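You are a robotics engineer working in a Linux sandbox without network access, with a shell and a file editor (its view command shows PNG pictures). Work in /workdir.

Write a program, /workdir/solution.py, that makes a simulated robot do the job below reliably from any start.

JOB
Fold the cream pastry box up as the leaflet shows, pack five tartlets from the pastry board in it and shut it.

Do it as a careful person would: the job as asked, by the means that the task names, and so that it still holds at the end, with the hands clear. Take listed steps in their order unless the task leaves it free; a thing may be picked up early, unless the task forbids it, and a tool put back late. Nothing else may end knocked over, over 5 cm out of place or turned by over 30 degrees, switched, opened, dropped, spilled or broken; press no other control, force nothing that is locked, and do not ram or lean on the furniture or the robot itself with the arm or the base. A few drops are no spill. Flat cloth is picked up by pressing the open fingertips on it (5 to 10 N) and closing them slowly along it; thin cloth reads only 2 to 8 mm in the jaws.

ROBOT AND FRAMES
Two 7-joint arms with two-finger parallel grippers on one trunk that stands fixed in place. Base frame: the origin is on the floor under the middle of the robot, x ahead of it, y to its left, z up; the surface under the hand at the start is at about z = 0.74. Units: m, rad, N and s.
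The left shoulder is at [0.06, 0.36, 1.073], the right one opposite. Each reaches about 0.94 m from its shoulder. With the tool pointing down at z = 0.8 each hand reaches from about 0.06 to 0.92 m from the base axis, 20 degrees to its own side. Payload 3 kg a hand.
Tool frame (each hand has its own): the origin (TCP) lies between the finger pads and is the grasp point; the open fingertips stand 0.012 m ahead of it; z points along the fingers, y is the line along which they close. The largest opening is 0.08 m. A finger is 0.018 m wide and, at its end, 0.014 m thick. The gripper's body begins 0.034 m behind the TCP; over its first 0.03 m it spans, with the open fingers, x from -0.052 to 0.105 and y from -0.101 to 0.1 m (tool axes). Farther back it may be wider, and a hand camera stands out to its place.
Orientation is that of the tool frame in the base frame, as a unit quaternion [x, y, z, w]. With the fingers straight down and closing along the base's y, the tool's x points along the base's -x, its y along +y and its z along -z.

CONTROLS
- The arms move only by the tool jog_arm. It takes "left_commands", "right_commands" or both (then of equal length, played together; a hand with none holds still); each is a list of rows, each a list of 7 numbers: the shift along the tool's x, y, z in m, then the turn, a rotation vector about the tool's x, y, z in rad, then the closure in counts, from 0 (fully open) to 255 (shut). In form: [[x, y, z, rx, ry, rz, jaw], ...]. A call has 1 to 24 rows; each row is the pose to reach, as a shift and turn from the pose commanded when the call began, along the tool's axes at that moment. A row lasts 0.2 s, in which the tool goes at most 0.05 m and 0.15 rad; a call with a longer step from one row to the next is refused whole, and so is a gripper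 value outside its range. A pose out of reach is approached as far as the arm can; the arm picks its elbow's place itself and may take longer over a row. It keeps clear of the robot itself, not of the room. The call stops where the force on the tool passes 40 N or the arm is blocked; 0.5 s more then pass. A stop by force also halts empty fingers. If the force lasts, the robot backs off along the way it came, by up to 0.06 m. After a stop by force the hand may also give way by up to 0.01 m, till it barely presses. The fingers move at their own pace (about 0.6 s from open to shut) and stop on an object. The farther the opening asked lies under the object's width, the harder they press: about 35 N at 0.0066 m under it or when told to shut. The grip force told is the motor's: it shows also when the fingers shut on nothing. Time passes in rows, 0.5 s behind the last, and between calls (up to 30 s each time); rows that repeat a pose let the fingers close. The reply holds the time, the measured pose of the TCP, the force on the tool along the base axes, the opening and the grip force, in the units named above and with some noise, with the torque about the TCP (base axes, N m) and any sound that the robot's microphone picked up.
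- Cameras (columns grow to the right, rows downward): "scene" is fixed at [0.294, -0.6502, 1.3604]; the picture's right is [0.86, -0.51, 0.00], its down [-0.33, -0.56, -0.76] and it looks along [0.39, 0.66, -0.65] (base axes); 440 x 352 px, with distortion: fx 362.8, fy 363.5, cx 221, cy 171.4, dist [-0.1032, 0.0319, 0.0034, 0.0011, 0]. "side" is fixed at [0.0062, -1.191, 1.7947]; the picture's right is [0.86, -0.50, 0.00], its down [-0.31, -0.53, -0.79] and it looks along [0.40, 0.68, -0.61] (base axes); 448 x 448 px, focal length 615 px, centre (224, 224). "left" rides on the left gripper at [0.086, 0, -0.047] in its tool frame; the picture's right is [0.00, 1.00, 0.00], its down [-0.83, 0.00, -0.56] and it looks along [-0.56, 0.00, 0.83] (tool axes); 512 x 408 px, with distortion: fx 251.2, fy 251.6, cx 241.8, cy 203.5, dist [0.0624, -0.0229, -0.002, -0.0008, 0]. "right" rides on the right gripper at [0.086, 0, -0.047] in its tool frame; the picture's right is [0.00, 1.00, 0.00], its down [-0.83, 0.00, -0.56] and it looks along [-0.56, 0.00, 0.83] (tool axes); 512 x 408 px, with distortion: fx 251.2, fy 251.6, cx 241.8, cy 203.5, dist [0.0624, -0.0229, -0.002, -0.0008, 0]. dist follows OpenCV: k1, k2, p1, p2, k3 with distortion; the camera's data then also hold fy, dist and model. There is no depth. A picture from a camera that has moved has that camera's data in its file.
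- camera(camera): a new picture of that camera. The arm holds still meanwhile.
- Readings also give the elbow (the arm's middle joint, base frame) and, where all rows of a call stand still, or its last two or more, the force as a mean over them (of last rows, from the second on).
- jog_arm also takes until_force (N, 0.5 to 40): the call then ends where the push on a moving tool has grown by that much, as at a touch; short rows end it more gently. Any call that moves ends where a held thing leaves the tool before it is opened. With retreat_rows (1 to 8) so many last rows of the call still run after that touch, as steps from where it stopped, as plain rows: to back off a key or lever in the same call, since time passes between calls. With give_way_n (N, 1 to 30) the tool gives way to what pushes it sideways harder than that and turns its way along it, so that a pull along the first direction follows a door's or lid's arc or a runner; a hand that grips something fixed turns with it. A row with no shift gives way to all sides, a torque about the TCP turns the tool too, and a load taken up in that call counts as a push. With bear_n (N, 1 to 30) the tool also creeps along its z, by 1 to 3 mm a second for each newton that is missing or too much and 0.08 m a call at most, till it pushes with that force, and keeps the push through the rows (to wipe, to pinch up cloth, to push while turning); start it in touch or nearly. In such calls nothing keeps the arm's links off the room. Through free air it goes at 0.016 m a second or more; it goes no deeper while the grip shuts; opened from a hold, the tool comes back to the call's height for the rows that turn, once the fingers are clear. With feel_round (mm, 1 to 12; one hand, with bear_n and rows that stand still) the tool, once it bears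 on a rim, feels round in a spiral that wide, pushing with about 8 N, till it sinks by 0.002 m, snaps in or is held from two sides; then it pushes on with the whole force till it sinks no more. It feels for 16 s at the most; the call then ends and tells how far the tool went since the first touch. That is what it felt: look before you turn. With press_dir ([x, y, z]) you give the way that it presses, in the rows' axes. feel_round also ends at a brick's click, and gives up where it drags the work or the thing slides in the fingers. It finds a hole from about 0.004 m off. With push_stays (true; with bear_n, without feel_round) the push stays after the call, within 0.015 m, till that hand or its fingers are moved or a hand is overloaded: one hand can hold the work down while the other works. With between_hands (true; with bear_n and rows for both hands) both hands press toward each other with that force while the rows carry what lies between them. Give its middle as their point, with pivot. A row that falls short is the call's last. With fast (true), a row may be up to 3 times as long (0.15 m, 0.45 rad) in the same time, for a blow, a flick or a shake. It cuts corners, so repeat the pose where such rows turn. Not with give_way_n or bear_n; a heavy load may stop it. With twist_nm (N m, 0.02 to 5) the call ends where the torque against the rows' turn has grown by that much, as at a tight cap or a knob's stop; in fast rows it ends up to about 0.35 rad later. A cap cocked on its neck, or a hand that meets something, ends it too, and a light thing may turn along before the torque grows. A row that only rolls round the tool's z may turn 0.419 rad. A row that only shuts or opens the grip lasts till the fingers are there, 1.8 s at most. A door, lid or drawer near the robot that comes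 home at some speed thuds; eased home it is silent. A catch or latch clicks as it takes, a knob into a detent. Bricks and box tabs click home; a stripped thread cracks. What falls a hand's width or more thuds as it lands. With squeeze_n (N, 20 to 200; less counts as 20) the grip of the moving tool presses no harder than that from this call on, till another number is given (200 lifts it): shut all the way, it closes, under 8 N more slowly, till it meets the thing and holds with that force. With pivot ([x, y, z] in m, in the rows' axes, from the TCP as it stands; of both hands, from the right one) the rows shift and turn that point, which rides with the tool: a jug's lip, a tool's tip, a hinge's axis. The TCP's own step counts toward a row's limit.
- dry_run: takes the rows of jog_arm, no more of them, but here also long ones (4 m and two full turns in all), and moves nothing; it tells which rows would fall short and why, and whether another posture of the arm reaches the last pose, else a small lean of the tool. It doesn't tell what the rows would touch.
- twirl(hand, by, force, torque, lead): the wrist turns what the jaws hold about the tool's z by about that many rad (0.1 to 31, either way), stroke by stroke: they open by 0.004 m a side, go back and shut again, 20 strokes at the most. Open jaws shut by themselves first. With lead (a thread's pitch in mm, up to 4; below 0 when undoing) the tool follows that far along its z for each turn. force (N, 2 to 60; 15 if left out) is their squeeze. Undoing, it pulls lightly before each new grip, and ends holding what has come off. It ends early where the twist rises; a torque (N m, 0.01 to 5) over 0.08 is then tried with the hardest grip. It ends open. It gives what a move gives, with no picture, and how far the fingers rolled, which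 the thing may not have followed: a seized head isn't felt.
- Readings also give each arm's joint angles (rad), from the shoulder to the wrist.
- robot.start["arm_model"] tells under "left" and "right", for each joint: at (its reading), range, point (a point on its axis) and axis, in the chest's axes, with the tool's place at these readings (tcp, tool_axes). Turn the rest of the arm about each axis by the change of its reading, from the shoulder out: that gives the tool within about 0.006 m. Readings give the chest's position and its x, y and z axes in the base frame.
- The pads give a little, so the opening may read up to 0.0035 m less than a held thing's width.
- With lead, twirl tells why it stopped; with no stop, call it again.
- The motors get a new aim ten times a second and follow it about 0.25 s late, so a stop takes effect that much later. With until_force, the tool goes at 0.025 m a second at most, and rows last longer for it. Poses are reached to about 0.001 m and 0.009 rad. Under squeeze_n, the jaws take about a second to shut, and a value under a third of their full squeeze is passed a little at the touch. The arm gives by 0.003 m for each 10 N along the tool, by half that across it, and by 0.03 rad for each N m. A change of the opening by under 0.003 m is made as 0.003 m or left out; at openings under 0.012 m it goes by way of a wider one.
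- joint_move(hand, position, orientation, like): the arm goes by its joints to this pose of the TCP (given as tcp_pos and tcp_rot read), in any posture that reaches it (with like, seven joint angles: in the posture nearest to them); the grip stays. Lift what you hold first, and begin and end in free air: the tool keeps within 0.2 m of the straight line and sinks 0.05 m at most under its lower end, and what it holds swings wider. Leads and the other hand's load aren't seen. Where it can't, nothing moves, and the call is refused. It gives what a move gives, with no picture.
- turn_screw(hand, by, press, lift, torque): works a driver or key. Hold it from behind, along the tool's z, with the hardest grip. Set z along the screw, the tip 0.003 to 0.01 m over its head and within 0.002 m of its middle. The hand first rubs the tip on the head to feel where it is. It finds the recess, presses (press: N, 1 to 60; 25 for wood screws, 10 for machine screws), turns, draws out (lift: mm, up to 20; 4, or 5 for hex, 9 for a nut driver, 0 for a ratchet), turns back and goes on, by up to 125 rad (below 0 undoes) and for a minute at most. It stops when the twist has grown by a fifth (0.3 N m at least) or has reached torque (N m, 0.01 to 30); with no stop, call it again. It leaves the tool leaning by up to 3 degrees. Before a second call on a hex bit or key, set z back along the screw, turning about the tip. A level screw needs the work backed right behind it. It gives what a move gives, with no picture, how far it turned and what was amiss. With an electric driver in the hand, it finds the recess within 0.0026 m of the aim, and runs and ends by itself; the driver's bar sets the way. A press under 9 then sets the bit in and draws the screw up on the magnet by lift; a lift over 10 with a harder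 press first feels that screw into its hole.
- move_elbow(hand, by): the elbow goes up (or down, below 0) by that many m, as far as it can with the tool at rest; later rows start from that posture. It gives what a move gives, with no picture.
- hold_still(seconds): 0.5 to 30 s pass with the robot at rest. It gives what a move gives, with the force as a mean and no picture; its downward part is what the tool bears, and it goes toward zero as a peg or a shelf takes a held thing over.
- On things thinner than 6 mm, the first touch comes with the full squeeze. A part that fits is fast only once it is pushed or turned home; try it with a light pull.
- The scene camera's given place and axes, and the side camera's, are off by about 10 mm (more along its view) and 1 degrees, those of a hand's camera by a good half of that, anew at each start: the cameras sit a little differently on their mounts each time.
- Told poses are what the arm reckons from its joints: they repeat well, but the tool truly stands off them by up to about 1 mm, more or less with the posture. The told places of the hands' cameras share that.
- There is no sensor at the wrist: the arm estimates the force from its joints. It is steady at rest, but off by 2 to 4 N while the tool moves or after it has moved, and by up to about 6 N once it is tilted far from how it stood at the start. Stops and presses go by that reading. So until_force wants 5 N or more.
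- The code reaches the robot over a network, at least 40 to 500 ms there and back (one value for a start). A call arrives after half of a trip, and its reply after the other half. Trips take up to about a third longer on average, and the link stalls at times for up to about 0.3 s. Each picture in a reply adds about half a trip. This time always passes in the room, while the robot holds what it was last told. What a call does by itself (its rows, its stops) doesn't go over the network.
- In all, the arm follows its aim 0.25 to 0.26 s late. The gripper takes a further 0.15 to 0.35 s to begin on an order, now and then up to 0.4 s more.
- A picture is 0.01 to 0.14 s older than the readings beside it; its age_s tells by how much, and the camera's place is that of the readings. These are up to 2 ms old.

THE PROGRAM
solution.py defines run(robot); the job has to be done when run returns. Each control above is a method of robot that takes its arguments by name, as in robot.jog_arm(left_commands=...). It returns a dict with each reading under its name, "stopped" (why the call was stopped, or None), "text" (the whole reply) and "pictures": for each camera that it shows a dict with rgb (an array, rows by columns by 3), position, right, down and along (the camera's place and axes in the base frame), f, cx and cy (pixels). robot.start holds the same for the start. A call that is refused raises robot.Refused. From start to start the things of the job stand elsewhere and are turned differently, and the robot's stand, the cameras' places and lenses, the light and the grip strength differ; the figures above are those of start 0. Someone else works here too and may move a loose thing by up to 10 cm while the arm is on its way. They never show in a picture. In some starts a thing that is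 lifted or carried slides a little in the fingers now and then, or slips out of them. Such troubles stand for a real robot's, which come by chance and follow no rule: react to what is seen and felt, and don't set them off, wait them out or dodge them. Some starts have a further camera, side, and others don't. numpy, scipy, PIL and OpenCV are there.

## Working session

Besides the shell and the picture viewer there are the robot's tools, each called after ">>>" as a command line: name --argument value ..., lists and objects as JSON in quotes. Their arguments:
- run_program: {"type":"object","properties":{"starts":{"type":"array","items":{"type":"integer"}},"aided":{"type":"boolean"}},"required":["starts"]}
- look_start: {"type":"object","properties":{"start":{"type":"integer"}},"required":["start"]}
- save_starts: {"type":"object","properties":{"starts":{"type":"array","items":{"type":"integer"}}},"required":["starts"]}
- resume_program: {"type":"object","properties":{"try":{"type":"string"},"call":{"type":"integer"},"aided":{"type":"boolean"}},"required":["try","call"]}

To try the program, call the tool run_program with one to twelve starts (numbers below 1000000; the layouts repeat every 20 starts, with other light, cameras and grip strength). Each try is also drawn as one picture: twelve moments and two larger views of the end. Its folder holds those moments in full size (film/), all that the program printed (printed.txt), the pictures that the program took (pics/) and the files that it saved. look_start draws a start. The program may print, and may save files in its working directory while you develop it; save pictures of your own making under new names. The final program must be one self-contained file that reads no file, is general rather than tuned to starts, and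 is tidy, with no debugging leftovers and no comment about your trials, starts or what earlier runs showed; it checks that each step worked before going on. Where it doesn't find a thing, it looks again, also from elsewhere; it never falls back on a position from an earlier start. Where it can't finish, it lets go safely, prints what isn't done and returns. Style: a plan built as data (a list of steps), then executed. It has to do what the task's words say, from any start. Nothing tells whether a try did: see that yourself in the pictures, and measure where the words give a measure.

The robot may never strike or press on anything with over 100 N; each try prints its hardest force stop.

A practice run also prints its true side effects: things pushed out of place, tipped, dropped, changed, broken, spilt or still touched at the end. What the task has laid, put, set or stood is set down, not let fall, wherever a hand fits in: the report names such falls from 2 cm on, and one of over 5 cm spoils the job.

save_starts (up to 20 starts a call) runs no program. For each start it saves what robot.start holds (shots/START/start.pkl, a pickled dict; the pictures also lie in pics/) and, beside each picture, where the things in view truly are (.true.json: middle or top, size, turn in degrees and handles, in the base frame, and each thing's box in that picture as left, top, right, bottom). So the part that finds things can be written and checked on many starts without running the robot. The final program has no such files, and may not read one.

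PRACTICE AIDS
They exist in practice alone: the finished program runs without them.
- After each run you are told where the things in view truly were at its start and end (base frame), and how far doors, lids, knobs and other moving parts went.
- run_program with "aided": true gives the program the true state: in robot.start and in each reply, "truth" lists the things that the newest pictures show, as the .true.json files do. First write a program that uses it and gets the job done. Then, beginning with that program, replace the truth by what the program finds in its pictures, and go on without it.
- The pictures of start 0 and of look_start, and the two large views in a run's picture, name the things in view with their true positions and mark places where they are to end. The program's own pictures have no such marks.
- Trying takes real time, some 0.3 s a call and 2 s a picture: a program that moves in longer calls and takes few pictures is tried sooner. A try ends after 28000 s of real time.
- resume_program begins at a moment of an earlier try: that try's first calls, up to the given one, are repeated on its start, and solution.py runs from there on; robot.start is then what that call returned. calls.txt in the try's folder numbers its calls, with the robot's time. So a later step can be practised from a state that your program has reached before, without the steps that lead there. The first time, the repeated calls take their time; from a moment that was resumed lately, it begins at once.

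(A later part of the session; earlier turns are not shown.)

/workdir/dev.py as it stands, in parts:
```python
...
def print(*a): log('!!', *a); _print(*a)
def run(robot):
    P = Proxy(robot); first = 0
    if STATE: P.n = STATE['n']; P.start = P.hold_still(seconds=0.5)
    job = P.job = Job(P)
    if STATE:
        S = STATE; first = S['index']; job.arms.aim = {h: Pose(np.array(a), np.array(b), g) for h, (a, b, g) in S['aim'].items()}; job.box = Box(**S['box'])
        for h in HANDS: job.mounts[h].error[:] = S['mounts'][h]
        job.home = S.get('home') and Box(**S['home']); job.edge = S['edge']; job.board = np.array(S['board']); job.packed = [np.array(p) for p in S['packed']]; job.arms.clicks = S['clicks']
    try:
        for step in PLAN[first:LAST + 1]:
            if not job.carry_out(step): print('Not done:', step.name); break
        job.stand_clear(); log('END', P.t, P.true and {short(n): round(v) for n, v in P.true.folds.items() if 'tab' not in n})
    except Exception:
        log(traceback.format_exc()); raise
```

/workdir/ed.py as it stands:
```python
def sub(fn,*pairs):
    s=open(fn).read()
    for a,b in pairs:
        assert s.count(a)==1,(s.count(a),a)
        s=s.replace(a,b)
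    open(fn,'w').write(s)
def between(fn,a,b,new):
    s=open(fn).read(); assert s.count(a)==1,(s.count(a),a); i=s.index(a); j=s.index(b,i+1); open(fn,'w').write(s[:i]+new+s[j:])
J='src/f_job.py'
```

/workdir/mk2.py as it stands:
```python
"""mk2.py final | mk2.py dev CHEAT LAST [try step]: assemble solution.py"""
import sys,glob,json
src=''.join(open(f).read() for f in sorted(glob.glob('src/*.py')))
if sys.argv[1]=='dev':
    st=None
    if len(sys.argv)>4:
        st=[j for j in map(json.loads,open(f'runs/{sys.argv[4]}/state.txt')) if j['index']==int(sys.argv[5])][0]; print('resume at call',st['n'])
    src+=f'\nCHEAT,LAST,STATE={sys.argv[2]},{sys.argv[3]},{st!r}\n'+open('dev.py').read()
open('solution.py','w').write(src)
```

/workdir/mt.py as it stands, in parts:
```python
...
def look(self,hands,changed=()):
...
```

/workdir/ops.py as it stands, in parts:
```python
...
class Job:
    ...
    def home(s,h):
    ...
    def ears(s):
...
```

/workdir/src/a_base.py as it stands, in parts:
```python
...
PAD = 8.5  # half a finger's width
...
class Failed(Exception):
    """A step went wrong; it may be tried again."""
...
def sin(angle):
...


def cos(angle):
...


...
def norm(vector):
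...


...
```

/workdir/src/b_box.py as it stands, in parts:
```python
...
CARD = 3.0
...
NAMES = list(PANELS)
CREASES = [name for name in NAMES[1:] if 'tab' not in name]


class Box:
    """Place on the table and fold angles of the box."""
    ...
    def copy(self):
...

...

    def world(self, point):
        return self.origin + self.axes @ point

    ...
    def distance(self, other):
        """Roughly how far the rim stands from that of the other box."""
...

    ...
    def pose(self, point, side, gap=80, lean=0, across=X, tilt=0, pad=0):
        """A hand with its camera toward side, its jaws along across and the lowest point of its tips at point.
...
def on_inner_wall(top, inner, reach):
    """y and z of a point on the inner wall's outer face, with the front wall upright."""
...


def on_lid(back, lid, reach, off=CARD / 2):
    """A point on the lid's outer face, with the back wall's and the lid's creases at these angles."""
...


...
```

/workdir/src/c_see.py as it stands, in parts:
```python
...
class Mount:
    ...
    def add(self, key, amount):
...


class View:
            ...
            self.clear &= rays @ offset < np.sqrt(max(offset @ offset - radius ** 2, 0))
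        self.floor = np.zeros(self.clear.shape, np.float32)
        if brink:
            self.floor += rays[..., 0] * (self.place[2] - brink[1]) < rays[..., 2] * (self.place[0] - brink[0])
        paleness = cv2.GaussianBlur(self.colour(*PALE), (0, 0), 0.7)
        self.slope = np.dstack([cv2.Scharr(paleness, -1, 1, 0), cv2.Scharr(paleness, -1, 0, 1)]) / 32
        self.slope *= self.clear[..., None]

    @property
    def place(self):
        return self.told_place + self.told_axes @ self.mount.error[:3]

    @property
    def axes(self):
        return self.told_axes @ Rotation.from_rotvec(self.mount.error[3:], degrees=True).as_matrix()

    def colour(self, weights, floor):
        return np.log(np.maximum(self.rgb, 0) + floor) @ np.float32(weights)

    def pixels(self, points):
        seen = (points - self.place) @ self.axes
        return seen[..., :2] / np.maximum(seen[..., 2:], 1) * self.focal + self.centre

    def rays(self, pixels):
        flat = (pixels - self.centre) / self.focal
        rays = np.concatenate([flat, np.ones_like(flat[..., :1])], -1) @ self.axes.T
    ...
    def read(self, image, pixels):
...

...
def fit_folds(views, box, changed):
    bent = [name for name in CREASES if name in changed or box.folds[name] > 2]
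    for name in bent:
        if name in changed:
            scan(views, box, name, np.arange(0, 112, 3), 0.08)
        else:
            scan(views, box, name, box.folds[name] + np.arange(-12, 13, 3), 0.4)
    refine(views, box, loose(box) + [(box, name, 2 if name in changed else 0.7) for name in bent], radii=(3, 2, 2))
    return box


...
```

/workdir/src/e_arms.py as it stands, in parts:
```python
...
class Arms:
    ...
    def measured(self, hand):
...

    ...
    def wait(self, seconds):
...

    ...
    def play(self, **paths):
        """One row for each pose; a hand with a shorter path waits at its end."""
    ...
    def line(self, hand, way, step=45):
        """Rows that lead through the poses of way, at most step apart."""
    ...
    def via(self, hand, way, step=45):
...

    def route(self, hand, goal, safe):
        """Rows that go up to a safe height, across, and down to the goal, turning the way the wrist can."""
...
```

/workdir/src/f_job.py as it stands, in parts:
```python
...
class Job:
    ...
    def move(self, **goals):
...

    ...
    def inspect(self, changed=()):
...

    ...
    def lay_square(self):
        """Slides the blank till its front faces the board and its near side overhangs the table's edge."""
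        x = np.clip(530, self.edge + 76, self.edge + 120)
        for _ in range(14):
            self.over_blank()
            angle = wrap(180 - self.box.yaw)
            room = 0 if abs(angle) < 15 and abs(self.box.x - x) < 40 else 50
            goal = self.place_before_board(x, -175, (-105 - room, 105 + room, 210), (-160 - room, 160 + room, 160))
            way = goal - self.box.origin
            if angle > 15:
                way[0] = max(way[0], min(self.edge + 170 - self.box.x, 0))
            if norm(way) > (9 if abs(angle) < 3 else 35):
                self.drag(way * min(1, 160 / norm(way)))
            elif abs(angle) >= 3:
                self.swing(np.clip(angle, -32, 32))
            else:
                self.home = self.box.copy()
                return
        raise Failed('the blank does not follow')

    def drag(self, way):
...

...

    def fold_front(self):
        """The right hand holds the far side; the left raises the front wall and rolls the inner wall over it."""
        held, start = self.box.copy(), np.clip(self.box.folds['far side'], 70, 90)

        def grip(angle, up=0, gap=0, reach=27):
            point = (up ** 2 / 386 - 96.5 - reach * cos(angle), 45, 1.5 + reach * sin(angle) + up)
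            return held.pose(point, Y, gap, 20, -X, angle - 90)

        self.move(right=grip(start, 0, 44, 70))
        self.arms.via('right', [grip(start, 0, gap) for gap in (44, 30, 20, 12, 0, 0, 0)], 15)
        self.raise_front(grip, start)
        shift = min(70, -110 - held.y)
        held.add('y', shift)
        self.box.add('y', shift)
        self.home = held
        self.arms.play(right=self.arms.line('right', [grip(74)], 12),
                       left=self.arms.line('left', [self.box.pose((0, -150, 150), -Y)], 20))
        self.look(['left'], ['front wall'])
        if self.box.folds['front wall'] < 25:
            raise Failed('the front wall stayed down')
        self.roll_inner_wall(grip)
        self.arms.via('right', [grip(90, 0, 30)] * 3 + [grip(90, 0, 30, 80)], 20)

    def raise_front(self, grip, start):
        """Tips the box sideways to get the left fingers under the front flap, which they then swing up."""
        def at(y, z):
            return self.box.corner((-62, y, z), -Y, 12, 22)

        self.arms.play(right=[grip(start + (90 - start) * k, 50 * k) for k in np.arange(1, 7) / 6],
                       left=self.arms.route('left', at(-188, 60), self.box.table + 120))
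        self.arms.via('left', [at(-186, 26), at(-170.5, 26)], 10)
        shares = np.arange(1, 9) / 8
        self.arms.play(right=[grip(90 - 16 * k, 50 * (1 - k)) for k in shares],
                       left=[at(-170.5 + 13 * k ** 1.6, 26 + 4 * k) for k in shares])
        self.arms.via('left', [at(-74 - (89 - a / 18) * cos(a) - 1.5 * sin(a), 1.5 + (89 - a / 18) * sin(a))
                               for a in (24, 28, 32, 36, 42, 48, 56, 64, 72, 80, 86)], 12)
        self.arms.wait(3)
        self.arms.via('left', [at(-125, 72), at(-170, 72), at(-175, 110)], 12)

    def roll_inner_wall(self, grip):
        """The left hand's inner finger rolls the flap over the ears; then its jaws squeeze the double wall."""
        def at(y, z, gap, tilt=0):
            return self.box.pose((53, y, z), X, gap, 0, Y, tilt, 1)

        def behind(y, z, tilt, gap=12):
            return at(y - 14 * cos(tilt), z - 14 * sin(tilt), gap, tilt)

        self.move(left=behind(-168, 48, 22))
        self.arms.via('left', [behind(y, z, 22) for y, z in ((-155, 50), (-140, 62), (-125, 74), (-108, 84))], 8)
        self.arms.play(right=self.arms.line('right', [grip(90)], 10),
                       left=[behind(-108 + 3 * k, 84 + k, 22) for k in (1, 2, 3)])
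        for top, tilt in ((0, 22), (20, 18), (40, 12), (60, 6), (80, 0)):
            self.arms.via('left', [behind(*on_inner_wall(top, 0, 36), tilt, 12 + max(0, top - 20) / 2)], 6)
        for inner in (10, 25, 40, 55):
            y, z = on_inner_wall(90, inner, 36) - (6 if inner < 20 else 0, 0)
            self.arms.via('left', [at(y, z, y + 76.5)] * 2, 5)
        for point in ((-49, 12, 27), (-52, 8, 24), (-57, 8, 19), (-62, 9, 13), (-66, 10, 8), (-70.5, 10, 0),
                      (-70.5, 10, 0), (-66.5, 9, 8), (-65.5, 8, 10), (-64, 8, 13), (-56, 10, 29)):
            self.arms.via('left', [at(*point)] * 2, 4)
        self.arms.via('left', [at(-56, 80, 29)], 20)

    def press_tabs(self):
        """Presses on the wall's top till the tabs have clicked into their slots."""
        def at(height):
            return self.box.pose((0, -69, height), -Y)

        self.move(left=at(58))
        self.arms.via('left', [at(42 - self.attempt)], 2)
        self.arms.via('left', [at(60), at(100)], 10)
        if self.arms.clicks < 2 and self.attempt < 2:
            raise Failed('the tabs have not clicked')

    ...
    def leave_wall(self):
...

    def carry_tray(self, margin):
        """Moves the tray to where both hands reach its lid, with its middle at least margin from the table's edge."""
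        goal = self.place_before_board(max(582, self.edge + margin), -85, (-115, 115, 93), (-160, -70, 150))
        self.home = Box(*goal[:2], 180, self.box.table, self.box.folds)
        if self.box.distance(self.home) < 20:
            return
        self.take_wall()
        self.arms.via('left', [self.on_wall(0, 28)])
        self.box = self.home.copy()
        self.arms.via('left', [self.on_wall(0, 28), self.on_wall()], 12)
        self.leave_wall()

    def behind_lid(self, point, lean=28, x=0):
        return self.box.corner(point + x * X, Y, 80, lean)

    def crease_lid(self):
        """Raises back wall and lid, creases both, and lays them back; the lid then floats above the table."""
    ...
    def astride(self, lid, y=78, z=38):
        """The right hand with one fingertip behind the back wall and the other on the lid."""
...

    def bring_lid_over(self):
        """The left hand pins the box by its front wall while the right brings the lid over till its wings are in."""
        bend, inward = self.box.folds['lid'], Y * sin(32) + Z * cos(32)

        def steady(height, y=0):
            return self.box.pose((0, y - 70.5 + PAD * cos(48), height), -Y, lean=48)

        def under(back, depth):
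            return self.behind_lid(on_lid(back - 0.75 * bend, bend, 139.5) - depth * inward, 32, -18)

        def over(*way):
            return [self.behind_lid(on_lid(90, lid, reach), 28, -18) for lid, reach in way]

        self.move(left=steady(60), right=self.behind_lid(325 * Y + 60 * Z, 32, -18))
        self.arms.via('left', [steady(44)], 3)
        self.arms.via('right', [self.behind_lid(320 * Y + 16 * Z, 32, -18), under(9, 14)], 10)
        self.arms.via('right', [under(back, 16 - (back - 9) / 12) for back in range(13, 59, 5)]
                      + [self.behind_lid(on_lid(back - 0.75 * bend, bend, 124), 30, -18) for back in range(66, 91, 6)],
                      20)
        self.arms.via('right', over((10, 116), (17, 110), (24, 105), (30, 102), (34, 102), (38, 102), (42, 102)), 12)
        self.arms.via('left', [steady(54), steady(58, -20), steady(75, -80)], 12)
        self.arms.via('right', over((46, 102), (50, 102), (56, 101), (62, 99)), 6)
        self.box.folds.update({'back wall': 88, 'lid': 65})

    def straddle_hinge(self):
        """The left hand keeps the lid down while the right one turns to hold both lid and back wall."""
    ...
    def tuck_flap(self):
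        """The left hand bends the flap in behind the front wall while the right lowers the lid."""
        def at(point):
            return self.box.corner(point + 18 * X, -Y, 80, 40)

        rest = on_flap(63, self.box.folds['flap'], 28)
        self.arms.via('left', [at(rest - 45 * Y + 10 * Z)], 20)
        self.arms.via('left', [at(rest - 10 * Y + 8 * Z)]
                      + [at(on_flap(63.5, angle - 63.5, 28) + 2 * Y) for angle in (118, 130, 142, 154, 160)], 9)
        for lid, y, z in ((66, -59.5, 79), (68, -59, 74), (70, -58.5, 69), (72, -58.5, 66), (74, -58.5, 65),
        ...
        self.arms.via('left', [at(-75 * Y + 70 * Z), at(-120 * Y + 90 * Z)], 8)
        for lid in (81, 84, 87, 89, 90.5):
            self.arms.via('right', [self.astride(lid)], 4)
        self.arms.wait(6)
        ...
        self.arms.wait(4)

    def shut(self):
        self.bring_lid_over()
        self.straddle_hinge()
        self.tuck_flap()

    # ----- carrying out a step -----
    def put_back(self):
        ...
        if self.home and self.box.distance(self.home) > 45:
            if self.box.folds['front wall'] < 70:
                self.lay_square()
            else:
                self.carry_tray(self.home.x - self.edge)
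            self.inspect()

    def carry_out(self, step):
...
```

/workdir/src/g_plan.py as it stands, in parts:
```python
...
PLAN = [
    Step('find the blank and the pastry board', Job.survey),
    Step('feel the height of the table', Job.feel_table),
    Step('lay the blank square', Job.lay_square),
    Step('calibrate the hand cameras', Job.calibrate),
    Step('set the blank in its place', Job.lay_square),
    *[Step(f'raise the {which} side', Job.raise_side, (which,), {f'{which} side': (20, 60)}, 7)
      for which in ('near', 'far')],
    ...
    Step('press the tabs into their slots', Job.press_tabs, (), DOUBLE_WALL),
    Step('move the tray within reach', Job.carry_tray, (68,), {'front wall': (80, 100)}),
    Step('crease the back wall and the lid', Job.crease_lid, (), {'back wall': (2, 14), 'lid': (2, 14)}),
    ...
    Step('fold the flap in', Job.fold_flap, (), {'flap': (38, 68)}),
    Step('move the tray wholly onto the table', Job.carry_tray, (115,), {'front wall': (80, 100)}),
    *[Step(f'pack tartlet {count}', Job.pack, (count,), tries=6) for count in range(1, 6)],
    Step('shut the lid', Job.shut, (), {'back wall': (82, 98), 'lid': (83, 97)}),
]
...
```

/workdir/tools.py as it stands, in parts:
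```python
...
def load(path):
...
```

View /workdir/tmp/a.png

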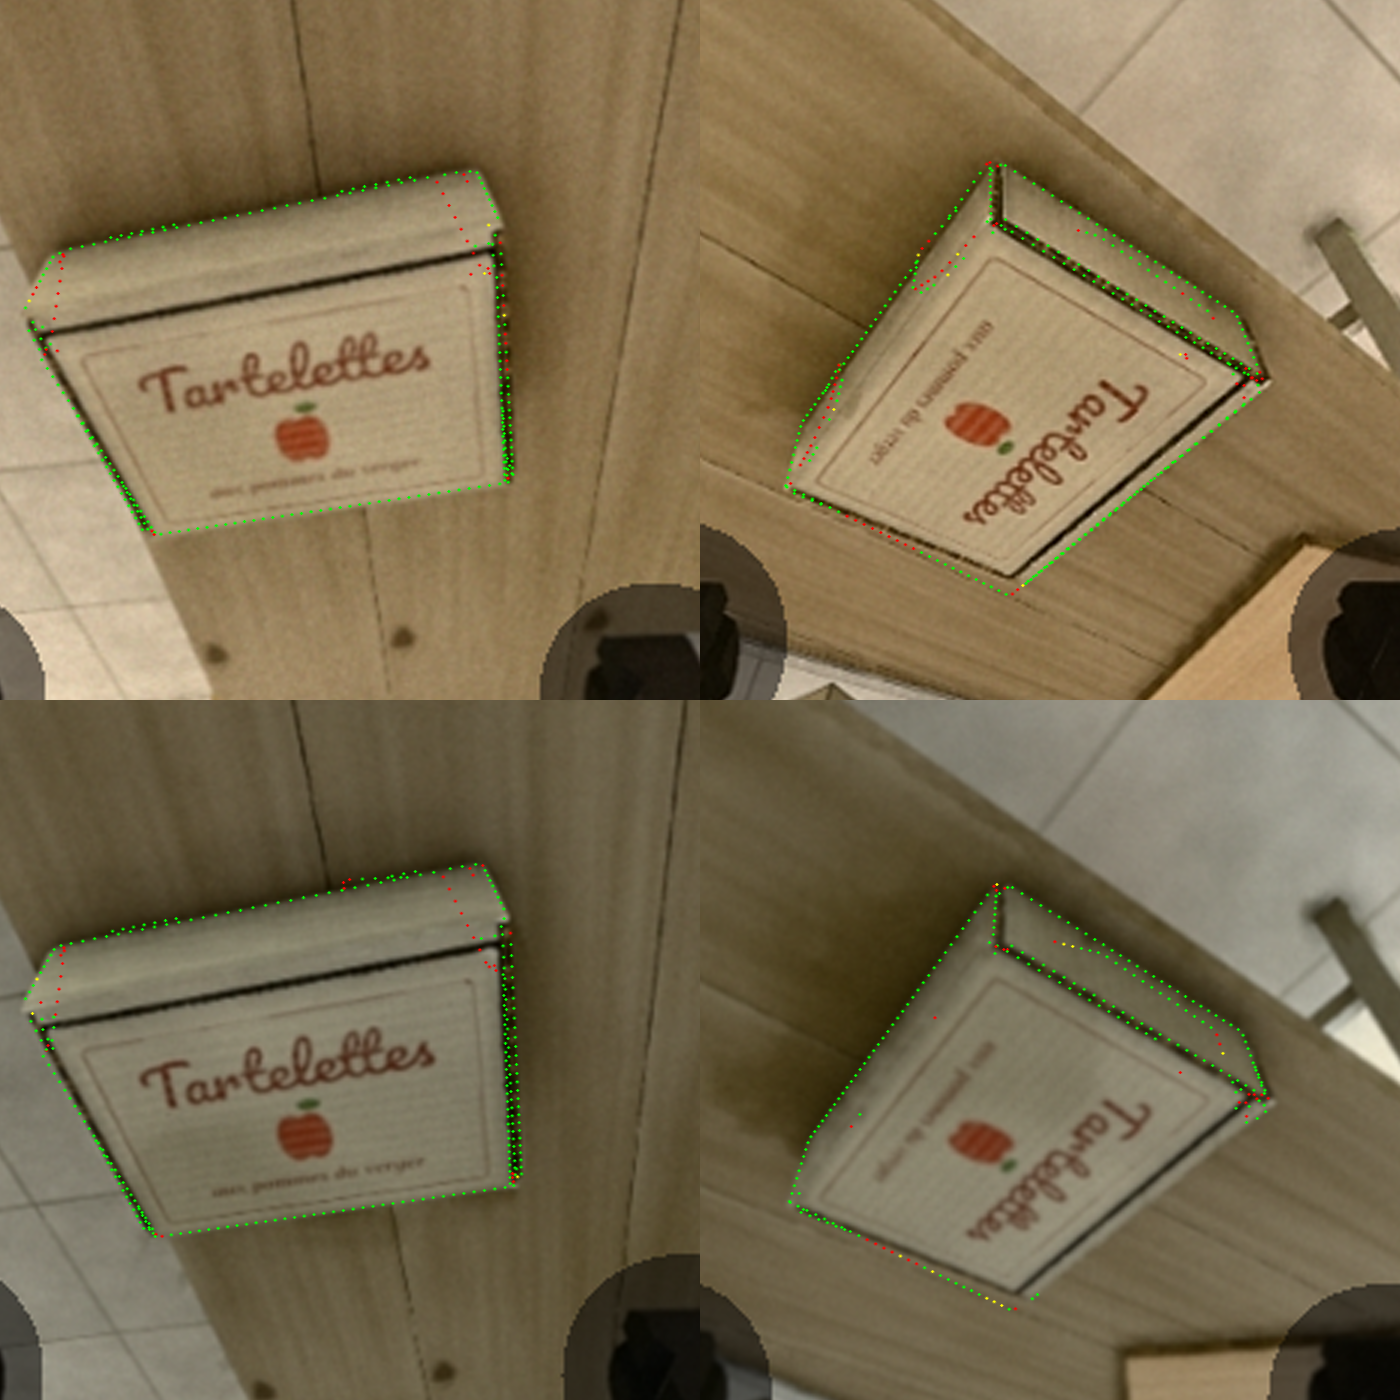

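```bash
cd /workdir
python3 - <<'E'
from ed import *
sub('src/b_box.py',('''CREASES = [name for name in NAMES[1:] if 'tab' not in name]
''','''CREASES = [name for name in NAMES[1:] if 'tab' not in name]
TRAY = {'near side': 89.5, 'far side': 89.5, 'near front ear': 90, 'far front ear': 90, 'front wall': 89.5,
        'wall top': 86, 'inner wall': 93.5}  # creases that the double wall locks
'''),
('''    def world(self, point):''','''    @property
    def curl(self):
        """How far the inner wall is rolled over the front wall."""
        return self.folds['wall top'] + self.folds['inner wall']

    @property
    def is_tray(self):
        return self.folds['front wall'] > 78 and self.curl > 150

    def world(self, point):'''))
sub('src/c_see.py',('''    bent = [name for name in CREASES if name in changed or box.folds[name] > 2]
''','''    locked = TRAY if box.is_tray and 'inner wall' not in changed else {}
    box.folds.update(locked)
    bent = [name for name in CREASES if name in changed or (box.folds[name] > 2 and name not in locked)]
'''))
sub(J,('''            room = 0 if abs(angle) < 15 and abs(self.box.x - x) < 40 else 50
''','''            square = abs(angle) < 5
            room = 0 if abs(angle) < 15 and abs(self.box.x - x) < 40 else 50
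'''),
('''            if angle > 15:
                way[0] = max(way[0], min(self.edge + 170 - self.box.x, 0))
            if norm(way) > (9 if abs(angle) < 3 else 35):
                self.drag(way * min(1, 160 / norm(way)))
            elif abs(angle) >= 3:
''','''            if angle >= 5:  # the near wing is pushed: it must stay within reach, and the lid on the table
                way[0] = max(way[0], 590 + 2 * angle - self.box.x, min(self.edge + 170 - self.box.x, 0) * (angle > 15))
            if norm(way) > (9 if square else 30):
                self.drag(way * min(1, 160 / norm(way)))
            elif not square:
'''))
between(J,'    def fold_front(self):','    def raise_front(','''    def fold_front(self):
        """The right hand holds the far side; the left raises the front wall and rolls the inner wall over it."""
        held, start = self.box.copy(), np.clip(self.box.folds['far side'], 70, 90)

        def grip(angle, up=0, gap=0, reach=27):
            point = (up ** 2 / 386 - 96.5 - reach * cos(angle), 45, 1.5 + reach * sin(angle) + up)
            return held.pose(point, Y, gap, 20, -X, angle - 90)

        self.move(right=grip(start, 0, 44, 70))
        self.arms.via('right', [grip(start, 0, gap) for gap in (44, 30, 20, 12, 0, 0, 0)], 15)
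        if self.box.curl > 75:
            self.arms.via('right', [grip(90)], 10)
            self.catch_inner_wall()
        else:
            self.raise_front(grip, start)
            shift = min(70, -110 - held.y)
            held.add('y', shift)
            self.box.add('y', shift)
            self.home = held
            self.arms.play(right=self.arms.line('right', [grip(74)], 12),
                           left=self.arms.line('left', [self.box.pose((0, -150, 150), -Y)], 20))
            self.look(['left'], ['front wall'])
            if self.box.folds['front wall'] < 25:
                raise Failed('the front wall stayed down')
            self.roll_inner_wall(grip)
        self.squeeze_double_wall()
        self.arms.via('right', [grip(90, 0, 30)] * 3 + [grip(90, 0, 30, 80)], 20)

''')
between(J,'    def roll_inner_wall(self, grip):','    def press_tabs(','''    def across_front(self, y, z, gap, tilt=0):
        """The left hand with its jaws across the front wall and its inner pad at y and z."""
        return self.box.pose((53, y, z), X, gap, 0, Y, tilt, 1)

    def roll_inner_wall(self, grip):
        """The back of the left hand's inner finger pushes the front wall upright and rolls the flap over the ears."""
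        def behind(y, z, tilt, gap=12):
            return self.across_front(y - 14 * cos(tilt), z - 14 * sin(tilt), gap, tilt)

        self.move(left=behind(-168, 48, 22))
        self.arms.via('left', [behind(y, z, 22) for y, z in ((-155, 50), (-140, 62), (-125, 74), (-108, 84))], 8)
        self.arms.play(right=self.arms.line('right', [grip(90)], 10),
                       left=[behind(-108 + 3 * k, 84 + k, 22) for k in (1, 2, 3)])
        for top, tilt in ((0, 22), (20, 18), (40, 12), (60, 6), (80, 0)):
            self.arms.via('left', [behind(*on_inner_wall(top, 0, 36), tilt, 12 + max(0, top - 20) / 2)], 6)

    def catch_inner_wall(self):
        """Takes a rolled wall that has sprung open: the outer finger sets it upright, the inner comes down on it."""
        def at(y, z, gap, tilt):
            return self.across_front(y + gap * cos(tilt), z + gap * sin(tilt), gap, tilt)

        self.move(left=at(-128, 60, 80, 32))
        self.arms.via('left', [at(-124, 26, 80, 32), at(-100, 30, 80, 32), at(-79, 34, 80, 32)], 8)
        for gap, tilt in ((70, 30), (58, 26), (48, 18), (42, 10)):
            self.arms.via('left', [at(-77.5, 44 - tilt / 3, gap, tilt)] * 2, 6)

    def squeeze_double_wall(self):
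        """The left jaws fold the inner wall down against the front wall, and bite again where they stall."""
        def through(*points):
            for point in points:
                self.arms.via('left', [self.across_front(*point)] * 2, 4)

        for inner in (10, 25, 40, 55):
            y, z = on_inner_wall(90, inner, 36) - (6 if inner < 20 else 0, 0)
            self.arms.via('left', [self.across_front(y, z, y + 76.5)] * 2, 5)
        through((-49, 12, 27), (-52, 8, 24), (-57, 8, 19), (-62, 9, 13), (-66, 10, 8))
        for _ in range(6):
            through((-70.5, 10, 0), (-70.5, 10, 0))
            if self.arms.measured('left').gap < 10.4:
                break
            through((-66.5, 9, 8), (-66.5, 11, 8))
        through((-66.5, 9, 8), (-65.5, 8, 10), (-64, 8, 13), (-56, 10, 29))
        self.arms.via('left', [self.across_front(-56, 80, 29)], 20)

''')
sub(J,('''        self.leave_wall()

    def behind_lid(''','''        self.leave_wall()
        self.inspect()
        if self.box.distance(self.home) > 30:
            raise Failed('the tray is not in its place')

    def behind_lid('''),
('''            if self.box.folds['front wall'] < 70:
                self.lay_square()
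            else:
                self.carry_tray(self.home.x - self.edge)
            self.inspect()
''','''            if self.box.is_tray:
                self.carry_tray(self.home.x - self.edge)
            else:
                self.lay_square()
                self.inspect()
'''),
('''    def bring_lid_over(self):
        """The left hand pins the box by its front wall while the right brings the lid over till its wings are in."""
        bend, inward = self.box.folds['lid'], Y * sin(32) + Z * cos(32)

        def steady(height, y=0):
            return self.box.pose((0, y - 70.5 + PAD * cos(48), height), -Y, lean=48)

''','''    def steady(self, height, y=0):
        """The left fingertips on the front wall's top, the hand leaned out of the lid's way."""
        return self.box.pose((0, y - 70.5 + PAD * cos(48), height), -Y, lean=48)

    def lay_lid_back(self):
        """Pushes a lid that has sprung up halfway back by its flap, and presses it flat again."""
        back, lid = self.box.folds['back wall'], self.box.folds['lid']

        def at(point):
            return self.behind_lid(point - 2 * PAD * Y, 0)

        def at_flap(total, before=0):
            wall = max(total - lid, 0)
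            tip = on_lid(wall, total - wall, 138, 0) + 40 * (Y * cos(total + 55) + Z * sin(total + 55))
            return at(tip - before * Y - np.interp(total, (20, 50), (24, 16)) * Z)

        self.arms.play(left=self.arms.route('left', self.steady(60), self.box.table + 120),
                       right=self.arms.route('right', at_flap(back + lid, 35), self.box.table + 250))
        self.arms.via('left', [self.steady(44)], 3)
        self.arms.via('right', [at_flap(total) for total in np.linspace(back + lid, 25, 14)], 20)
        self.arms.via('right', [at(on_lid(0, lid, 126, -CARD / 2)) for lid in (22, 14, 7, 3, 0.5)], 15)
        self.arms.wait(4)
        self.arms.via('right', [at(on_lid(0, lid, 120, -CARD / 2)) for lid in (8, 20, 40)], 25)
        self.arms.via('left', [self.steady(60), self.steady(75, -60)], 12)

    def bring_lid_over(self):
        """The left hand pins the box by its front wall while the right brings the lid over till its wings are in."""
        bend, inward, steady = self.box.folds['lid'], Y * sin(32) + Z * cos(32), self.steady

'''),
('''        for lid in (81, 84, 87, 89, 90.5):
''','''
    def press_lid(self):
        for lid in (81, 84, 87, 89, 90.5):
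'''),
('''        self.bring_lid_over()
        self.straddle_hinge()
        self.tuck_flap()
''','''        if self.box.folds['back wall'] + self.box.folds['lid'] > 160:
            self.move(right=self.astride(65, 88, 55))
            self.arms.via('right', [self.astride(70)], 4)
            return self.press_lid()
        if self.box.folds['back wall'] + self.box.folds['lid'] > 35:
            self.lay_lid_back()
            self.box.folds.update({'back wall': 5, 'lid': 5})
            self.inspect(['back wall', 'lid', 'flap'])
        self.bring_lid_over()
        self.straddle_hinge()
        self.tuck_flap()
        self.press_lid()
'''))
sub('src/g_plan.py',("Job.carry_tray, (68,), {'front wall': (80, 100)})","Job.carry_tray, (68,))"),("Job.carry_tray, (115,), {'front wall': (80, 100)})","Job.carry_tray, (115,))"),
("(20, 60)}, 7)","(20, 60)}, 12)"),
("{'back wall': (82, 98), 'lid': (83, 97)}","{'back wall + lid': (172, 188), 'flap': (60, 112)}"))
sub('dev.py',('''    try:
        for step in PLAN[first''','''    try:
        if 'extra' in globals(): extra(job)
        for step in PLAN[first'''))
sub('mk2.py',("+open('dev.py').read()\n","+open('dev.py').read()\n    if os.environ.get('X'): src+=open(os.environ['X']).read()\n"),("import sys,glob,json","import sys,glob,json,os"))
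E
for a in X=557,Y=-168,E=411,A=165,B=90 X=535,Y=-175,E=411,A=174,B=90 X=560,Y=-200,E=411,A=130,B=90; do python3 mt.py 2 2 $a 2>&1 | grep -E "\|\(|REACH|CLEAR|!!|--|reach" | cut -c1-110; done; ls tmp/*.pkl | tr '\n' ' '
```

```text
#1 0s  |(557 -168 165)
#6 8s drag:3 r e[2.  0.4 3.9] F[ 5  1 10] |(627 -176 164) {R.pada|box 8, R.padb|box 11}
#11 18s swing:14 r |(652 -179 176) {R.pada|right lid wing 0}
#16 30s drag:3 r e[-2.  -0.1  3.9] F[-5  0 10] |(517 -175 178) {R.pada|box 11, R.padb|box 9}
#17 31s drag:4 r |(516 -175 178)
#21 37s drag:3 r e[2.  0.  3.9] F[ 5  0 10] |(530 -175 178) {R.pada|box 7, R.padb|box 10}
#22 38s drag:4 r |(531 -175 178)
-- 2 ok attempts=1 
#1 0s  |(535 -175 174)
#6 8s drag:3 r e[1.9 0.2 3.9] F[ 5  1 10] |(610 -175 173) {R.pada|box 8, R.padb|box 11}
#11 17s swing:14 r |(621 -175 178) {R.pada|right lid wing 0}
#16 28s drag:3 r e[-2.  -0.   3.9] F[-5  0 10] |(520 -175 180) {R.pada|box 11, R.padb|box 9}
#17 29s drag:4 r |(519 -175 180)
#21 35s drag:3 r e[ 2.  -0.   3.9] F[ 5  0 10] |(529 -175 180) {R.pada|box 7, R.padb|box 10}
#22 36s drag:4 r |(530 -175 180) {R.padb|box 0}
-- 2 ok attempts=1 
#1 0s  |(560 -200 130)
#6 11s drag:3 r e[0.9 1.7 3.9] F[ 2  4 10] |(693 -171 130) {R.pada|box 10, R.padb|box 11}
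#7 12s drag:3 r e[0.9 1.7 3.9] F[ 2  4 10] |(704 -169 130) {R.pada|box 10, R.padb|box 9}
#8 13s drag:4 r |(705 -169 130)
#12 23s swing:14 r |(748 -197 154) {R.pada|right lid wing 2}
#17 35s drag:3 r e[-1.9 -0.5  3.9] F[-5 -1 10] |(628 -172 156) {R.pada|box 11, R.padb|box 10}
#22 46s swing:14 r |(665 -180 175) {R.pada|right lid wing 1}
#27 55s swing:14 r |(673 -180 179) {R.pada|right lid wing 2}
#32 67s drag:3 r e[-1.9  0.1  3.9] F[-5  0 10] |(540 -175 180) {R.pada|box 10, R.padb|box 8}
#33 68s drag:3 r e[-2.   0.1  3.9] F[-5  0 10] |(512 -174 181) {R.pada|box 10, R.padb|box 10}
#34 69s drag:4 r |(511 -174 181)
#38 76s drag:3 r e[ 2.  -0.1  3.9] F[ 5  0 10] |(531 -175 180) {R.pada|box 8, R.padb|box 11}
-- 2 ok attempts=1 
tmp/a10.pkl tmp/a11.pkl tmp/a12.pkl tmp/a13.pkl tmp/a14.pkl tmp/a15.pkl tmp/a16.pkl tmp/a17.pkl tmp/a18.pkl tmp/a19.pkl tmp/a20.pkl tmp/a3.pkl tmp/a4.pkl tmp/a5.pkl tmp/a6.pkl tmp/a7.pkl tmp/a8.pkl tmp/a9.pkl tmp/b10.pkl tmp/b11.pkl tmp/b12.pkl tmp/b13.pkl tmp/b14.pkl tmp/b15.pkl tmp/b16.pkl tmp/b17.pkl tmp/b18.pkl tmp/b19.pkl tmp/b20.pkl tmp/b3.pkl tmp/b4.pkl tmp/b5.pkl tmp/b6.pkl tmp/b7.pkl tmp/b8.pkl tmp/b9.pkl tmp/c27.pkl tmp/ears.pkl tmp/front.pkl tmp/frontup.pkl tmp/lidup.pkl tmp/m3.pkl tmp/rolled.pkl tmp/shut.pkl tmp/sides.pkl tmp/tray.pkl tmp/tucked.pkl tmp/tv.pkl tmp/wings.pkl 
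```

```bash
cd /workdir && python3 - <<'E'
import glob,json
import numpy as np
for d in sorted(glob.glob('shots/*'),key=lambda s:int(s.split('/')[-1])):
    names={}
    for f in glob.glob(d+'/**/*.true.json',recursive=True):
        T=json.load(open(f)); T=T if isinstance(T,list) else T.get('things',T)
        for t in T: names[t['name']]=t
    b=names.get('cream pastry box'); o=[n for n in names if 'cream pastry box' not in n and n not in('tartlet',)]
    print(d, b and (b.get('centre')[:2],b['yaw']), *[(n,names[n].get('centre'),names[n].get('yaw')) for n in o])
E
```

```text
shots/0 ([0.665, -0.058], 169.0)
shots/1 ([0.592, -0.176], 169.0) ('pastry board', [0.642, 0.241, 0.746], -113.0)
shots/2 ([0.658, -0.16], -180.0) ('pastry board', [0.69, 0.264, 0.746], 157.0)
shots/3 ([0.682, -0.168], 178.0) ('pastry board', [0.64, 0.102, 0.746], -85.0)
shots/4 ([0.68, -0.269], 143.0) ('pastry board', [0.644, 0.122, 0.746], -52.0)
shots/5 ([0.699, -0.012], -170.0)
shots/6 ([0.706, -0.226], 119.0)
shots/7 ([0.692, -0.195], 140.0) ('pastry board', [0.582, 0.14, 0.746], -124.0)
shots/8 ([0.635, -0.189], -125.0) ('pastry board', [0.662, 0.274, 0.746], 109.0)
shots/9 ([0.681, -0.176], -178.0) ('pastry board', [0.72, 0.187, 0.746], 64.0)
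shots/10 ([0.695, -0.199], 164.0) ('pastry board', [0.736, 0.21, 0.746], 176.0)
shots/11 ([0.693, -0.293], -163.0)
shots/12 ([0.698, -0.251], -173.0)
shots/13 ([0.631, -0.102], 162.0)
shots/14 ([0.679, -0.044], 176.0)
shots/15 ([0.684, -0.161], -151.0)
shots/16 ([0.557, -0.168], 165.0) ('pastry board', [0.644, 0.173, 0.746], -86.0)
shots/17 ([0.642, -0.057], 144.0)
shots/18 ([0.638, -0.123], -162.0) ('pastry board', [0.689, 0.235, 0.746], -18.0)
shots/19 ([0.678, -0.194], 171.0)
```

```bash
cd /workdir && python3 - <<'E'
from ed import *
sub(J,('590 + 2 * angle - self.box.x','625 - self.box.x'))
E
LOAD=0.1 N=d python3 mt.py 26 26 tmp/c27.pkl 2>&1 | cut -c1-190 | head -32
```

```text
== 26 shut the lid (after call 0)
#1 406s lay_lid_back:12 l r |(590 -82 180) NS=89 FS=89 NFE=90 FFE=90 NBE=91 FBE=91 FW=89 WT=85 IW=95 BW=50 lid=52 flap=57 NW=92 FW=92
#2 407s lay_lid_back:14 l e[0.  0.1 6.9] F[ 0  0 17] | WT=91 IW=89 {L.pada|wall top 9, L.padb|wall top 9}
#3 411s lay_lid_back:15 r | BW=9 lid=15 flap=35 {L.pada|wall top 9, L.padb|wall top 9, R.fingera|lid flap 1, R.fingerb|lid flap 1, R.pada|lid flap 2, R.padb|lid flap 2}
#4 413s lay_lid_back:16 r | BW=-1 lid=1 flap=54 {L.pada|wall top 9, L.padb|wall top 9, R.pada|lid flap 0, R.padb|lid flap 0, R.pada|lid 0, R.padb|lid 0, R.fingera|lid 0, R.fingerb|lid 0}
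#5 414s lay_lid_back:17 still |
#6 415s lay_lid_back:18 r | BW=2 lid=9 {L.pada|wall top 9, L.padb|wall top 9}
#7 417s lay_lid_back:19 l | WT=86 IW=94 {L.pada|wall top 4, L.padb|wall top 4}
#8 420s shut:8 l r |
#9 422s bring_lid_over:10 l r |
#10 423s bring_lid_over:11 l e[0.  0.1 6.9] F[ 0  0 17] | WT=91 IW=89 {L.pada|wall top 9, L.padb|wall top 9}
#11 426s bring_lid_over:12 r e[-0.   1.9  0.4] F[0 5 1] | BW=-0 lid=11 flap=63 {L.pada|wall top 9, L.padb|wall top 9, R.body|lid flap 1, R.fingera|lid flap 2, R.fingerb|lid flap 2}
#12 430s bring_lid_over:13 r |(590 -82 180 t1) BW=55 lid=46 flap=54 {L.pada|wall top 9, L.padb|wall top 9, R.fingera|lid flap 2, R.fingerb|lid flap 2, R.fingera|lid 0, R.fingerb|lid 0, R.pad
#13 432s bring_lid_over:16 r e[-0. -0.  2.] F[0 0 5] |(590 -82 180) NBE=139 FBE=138 BW=60 lid=77 NW=121 FW=122 {L.pada|wall top 9, L.padb|wall top 9, R.pada|lid 10, R.padb|lid 10}
#14 435s bring_lid_over:17 l | NBE=142 FBE=141 WT=86 IW=94 NW=119 FW=120 {L.pada|wall top 2, L.padb|wall top 2, R.pada|lid 2, R.padb|lid 2}
#15 437s bring_lid_over:18 r e[ 0.  -0.6  1.8] F[ 0 -1  5] | NBE=163 FBE=163 lid=93 NW=111 FW=111 {R.pada|lid 3, R.padb|lid 2, R.fingera|lid 2, R.fingerb|lid 2}
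#16 439s straddle_hinge:5 l | NBE=165 FBE=165 NW=108 FW=108 {R.fingera|lid 2, R.fingerb|lid 2}
#17 440s straddle_hinge:6 l | WT=84 IW=96 {R.fingera|lid 1, R.fingerb|lid 1}
#18 445s straddle_hinge:8 r | NBE=162 FBE=162 BW=65 lid=85 flap=65 {R.fingera|lid 1, R.fingerb|lid 1, L.pada|lid flap 0, L.padb|lid flap 0, L.fingera|lid flap 1, L.fingerb|lid flap 0}
#19 447s straddle_hinge:9 r e[-0.   8.7  9.7] F[ 0 22 24] g80.5/1.3 |(590 -81 180) BW=71 lid=78 flap=67 {L.fingera|lid flap 5, L.fingerb|lid flap 5, R.fingerb|lid 17, R.padb|lid 15, L.pada|l
#20 448s straddle_hinge:10 l |(590 -80 180) BW=77 lid=70 flap=55 {R.fingerb|lid 25, R.padb|lid 16, L.fingera|lid flap 6, L.fingerb|lid flap 5, R.fingera|lid 6, L.pada|lid flap 3}
#21 450s straddle_hinge:11 l |(590 -79 180) {R.fingera|lid 1, R.fingerb|lid 15, R.padb|lid 13}
#22 450s straddle_hinge:13 r e[-0.   3.4 11.4] F[ 0  8 29] g78.8/3.1 | NBE=164 FBE=164 BW=80 lid=68 {R.fingera|lid 1, R.fingerb|lid 23, R.padb|lid 6}
#23 452s tuck_flap:6 l | {R.fingera|lid 1, R.fingerb|lid 22, R.padb|lid 5}
#24 454s tuck_flap:7 l |(590 -78 180) {R.fingera|lid 1, R.fingerb|lid 22, R.padb|lid 26}
#25 455s tuck_flap:11 l r e[-0.   2.7 11. ] F[ 0  7 28] g78.9/2.8 |(590 -77 180) lid=71 {R.fingera|lid 6, R.padb|lid 25, L.fingera|lid flap 1, L.fingerb|lid flap 1}
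#26 456s tuck_flap:11 l r e[-0.   3.2 11.1] F[ 0  8 28] g79.0/2.6 | lid=73 flap=57 {R.fingera|lid 7, R.padb|lid 23, L.fingera|lid flap 2, L.fingerb|lid flap 1}
#27 457s tuck_flap:11 l e[-0.  -1.3 -0.8] r e[-0.   3.6 11.1] F[ 0  9 28] g79.1/2.3 | BW=78 lid=75 flap=59 {R.fingera|lid 9, R.padb|lid 22, L.fingera|lid flap 2, L.fingerb|lid flap 2}
#28 458s tuck_flap:11 l e[ 0.1 -2.  -1.3] F[ 0 -5 -3] r e[-0.   4.1 11.2] F[ 0 10 28] g79.2/2.0 | NBE=166 FBE=166 lid=77 {R.fingera|lid 11, R.padb|lid 20, L.fingera|lid flap 3, L.fingerb|lid
#29 459s tuck_flap:11 l e[ 0.1 -3.7 -2.3] F[ 0 -9 -6] r e[-0.   5.3 10.3] F[ 0 13 26] g79.4/1.4 |(590 -76 180) BW=76 lid=80 flap=53 {R.fingera|lid 16, R.padb|lid 17, L.fingera|lid flap 6, L.
#30 459s tuck_flap:11 l e[ 0.  -5.3 -2.8] F[  0 -13  -7] r e[-0.   6.8 10.3] F[ 0 17 26] g79.5/1.3 | BW=74 lid=83 flap=47 {R.fingerb|back wall 8, R.fingera|lid 15, R.pada|lid 10, L.fingera|l
#31 460s tuck_flap:11 l e[ 0.1 -6.6 -2.5] F[  0 -16  -6] r e[-0.   7.9  9.8] F[ 0 20 24] g79.6/1.1 | NBE=169 FBE=169 BW=73 lid=87 flap=37 NW=106 FW=106 {R.fingerb|back wall 5, R.fingera|lid 
```

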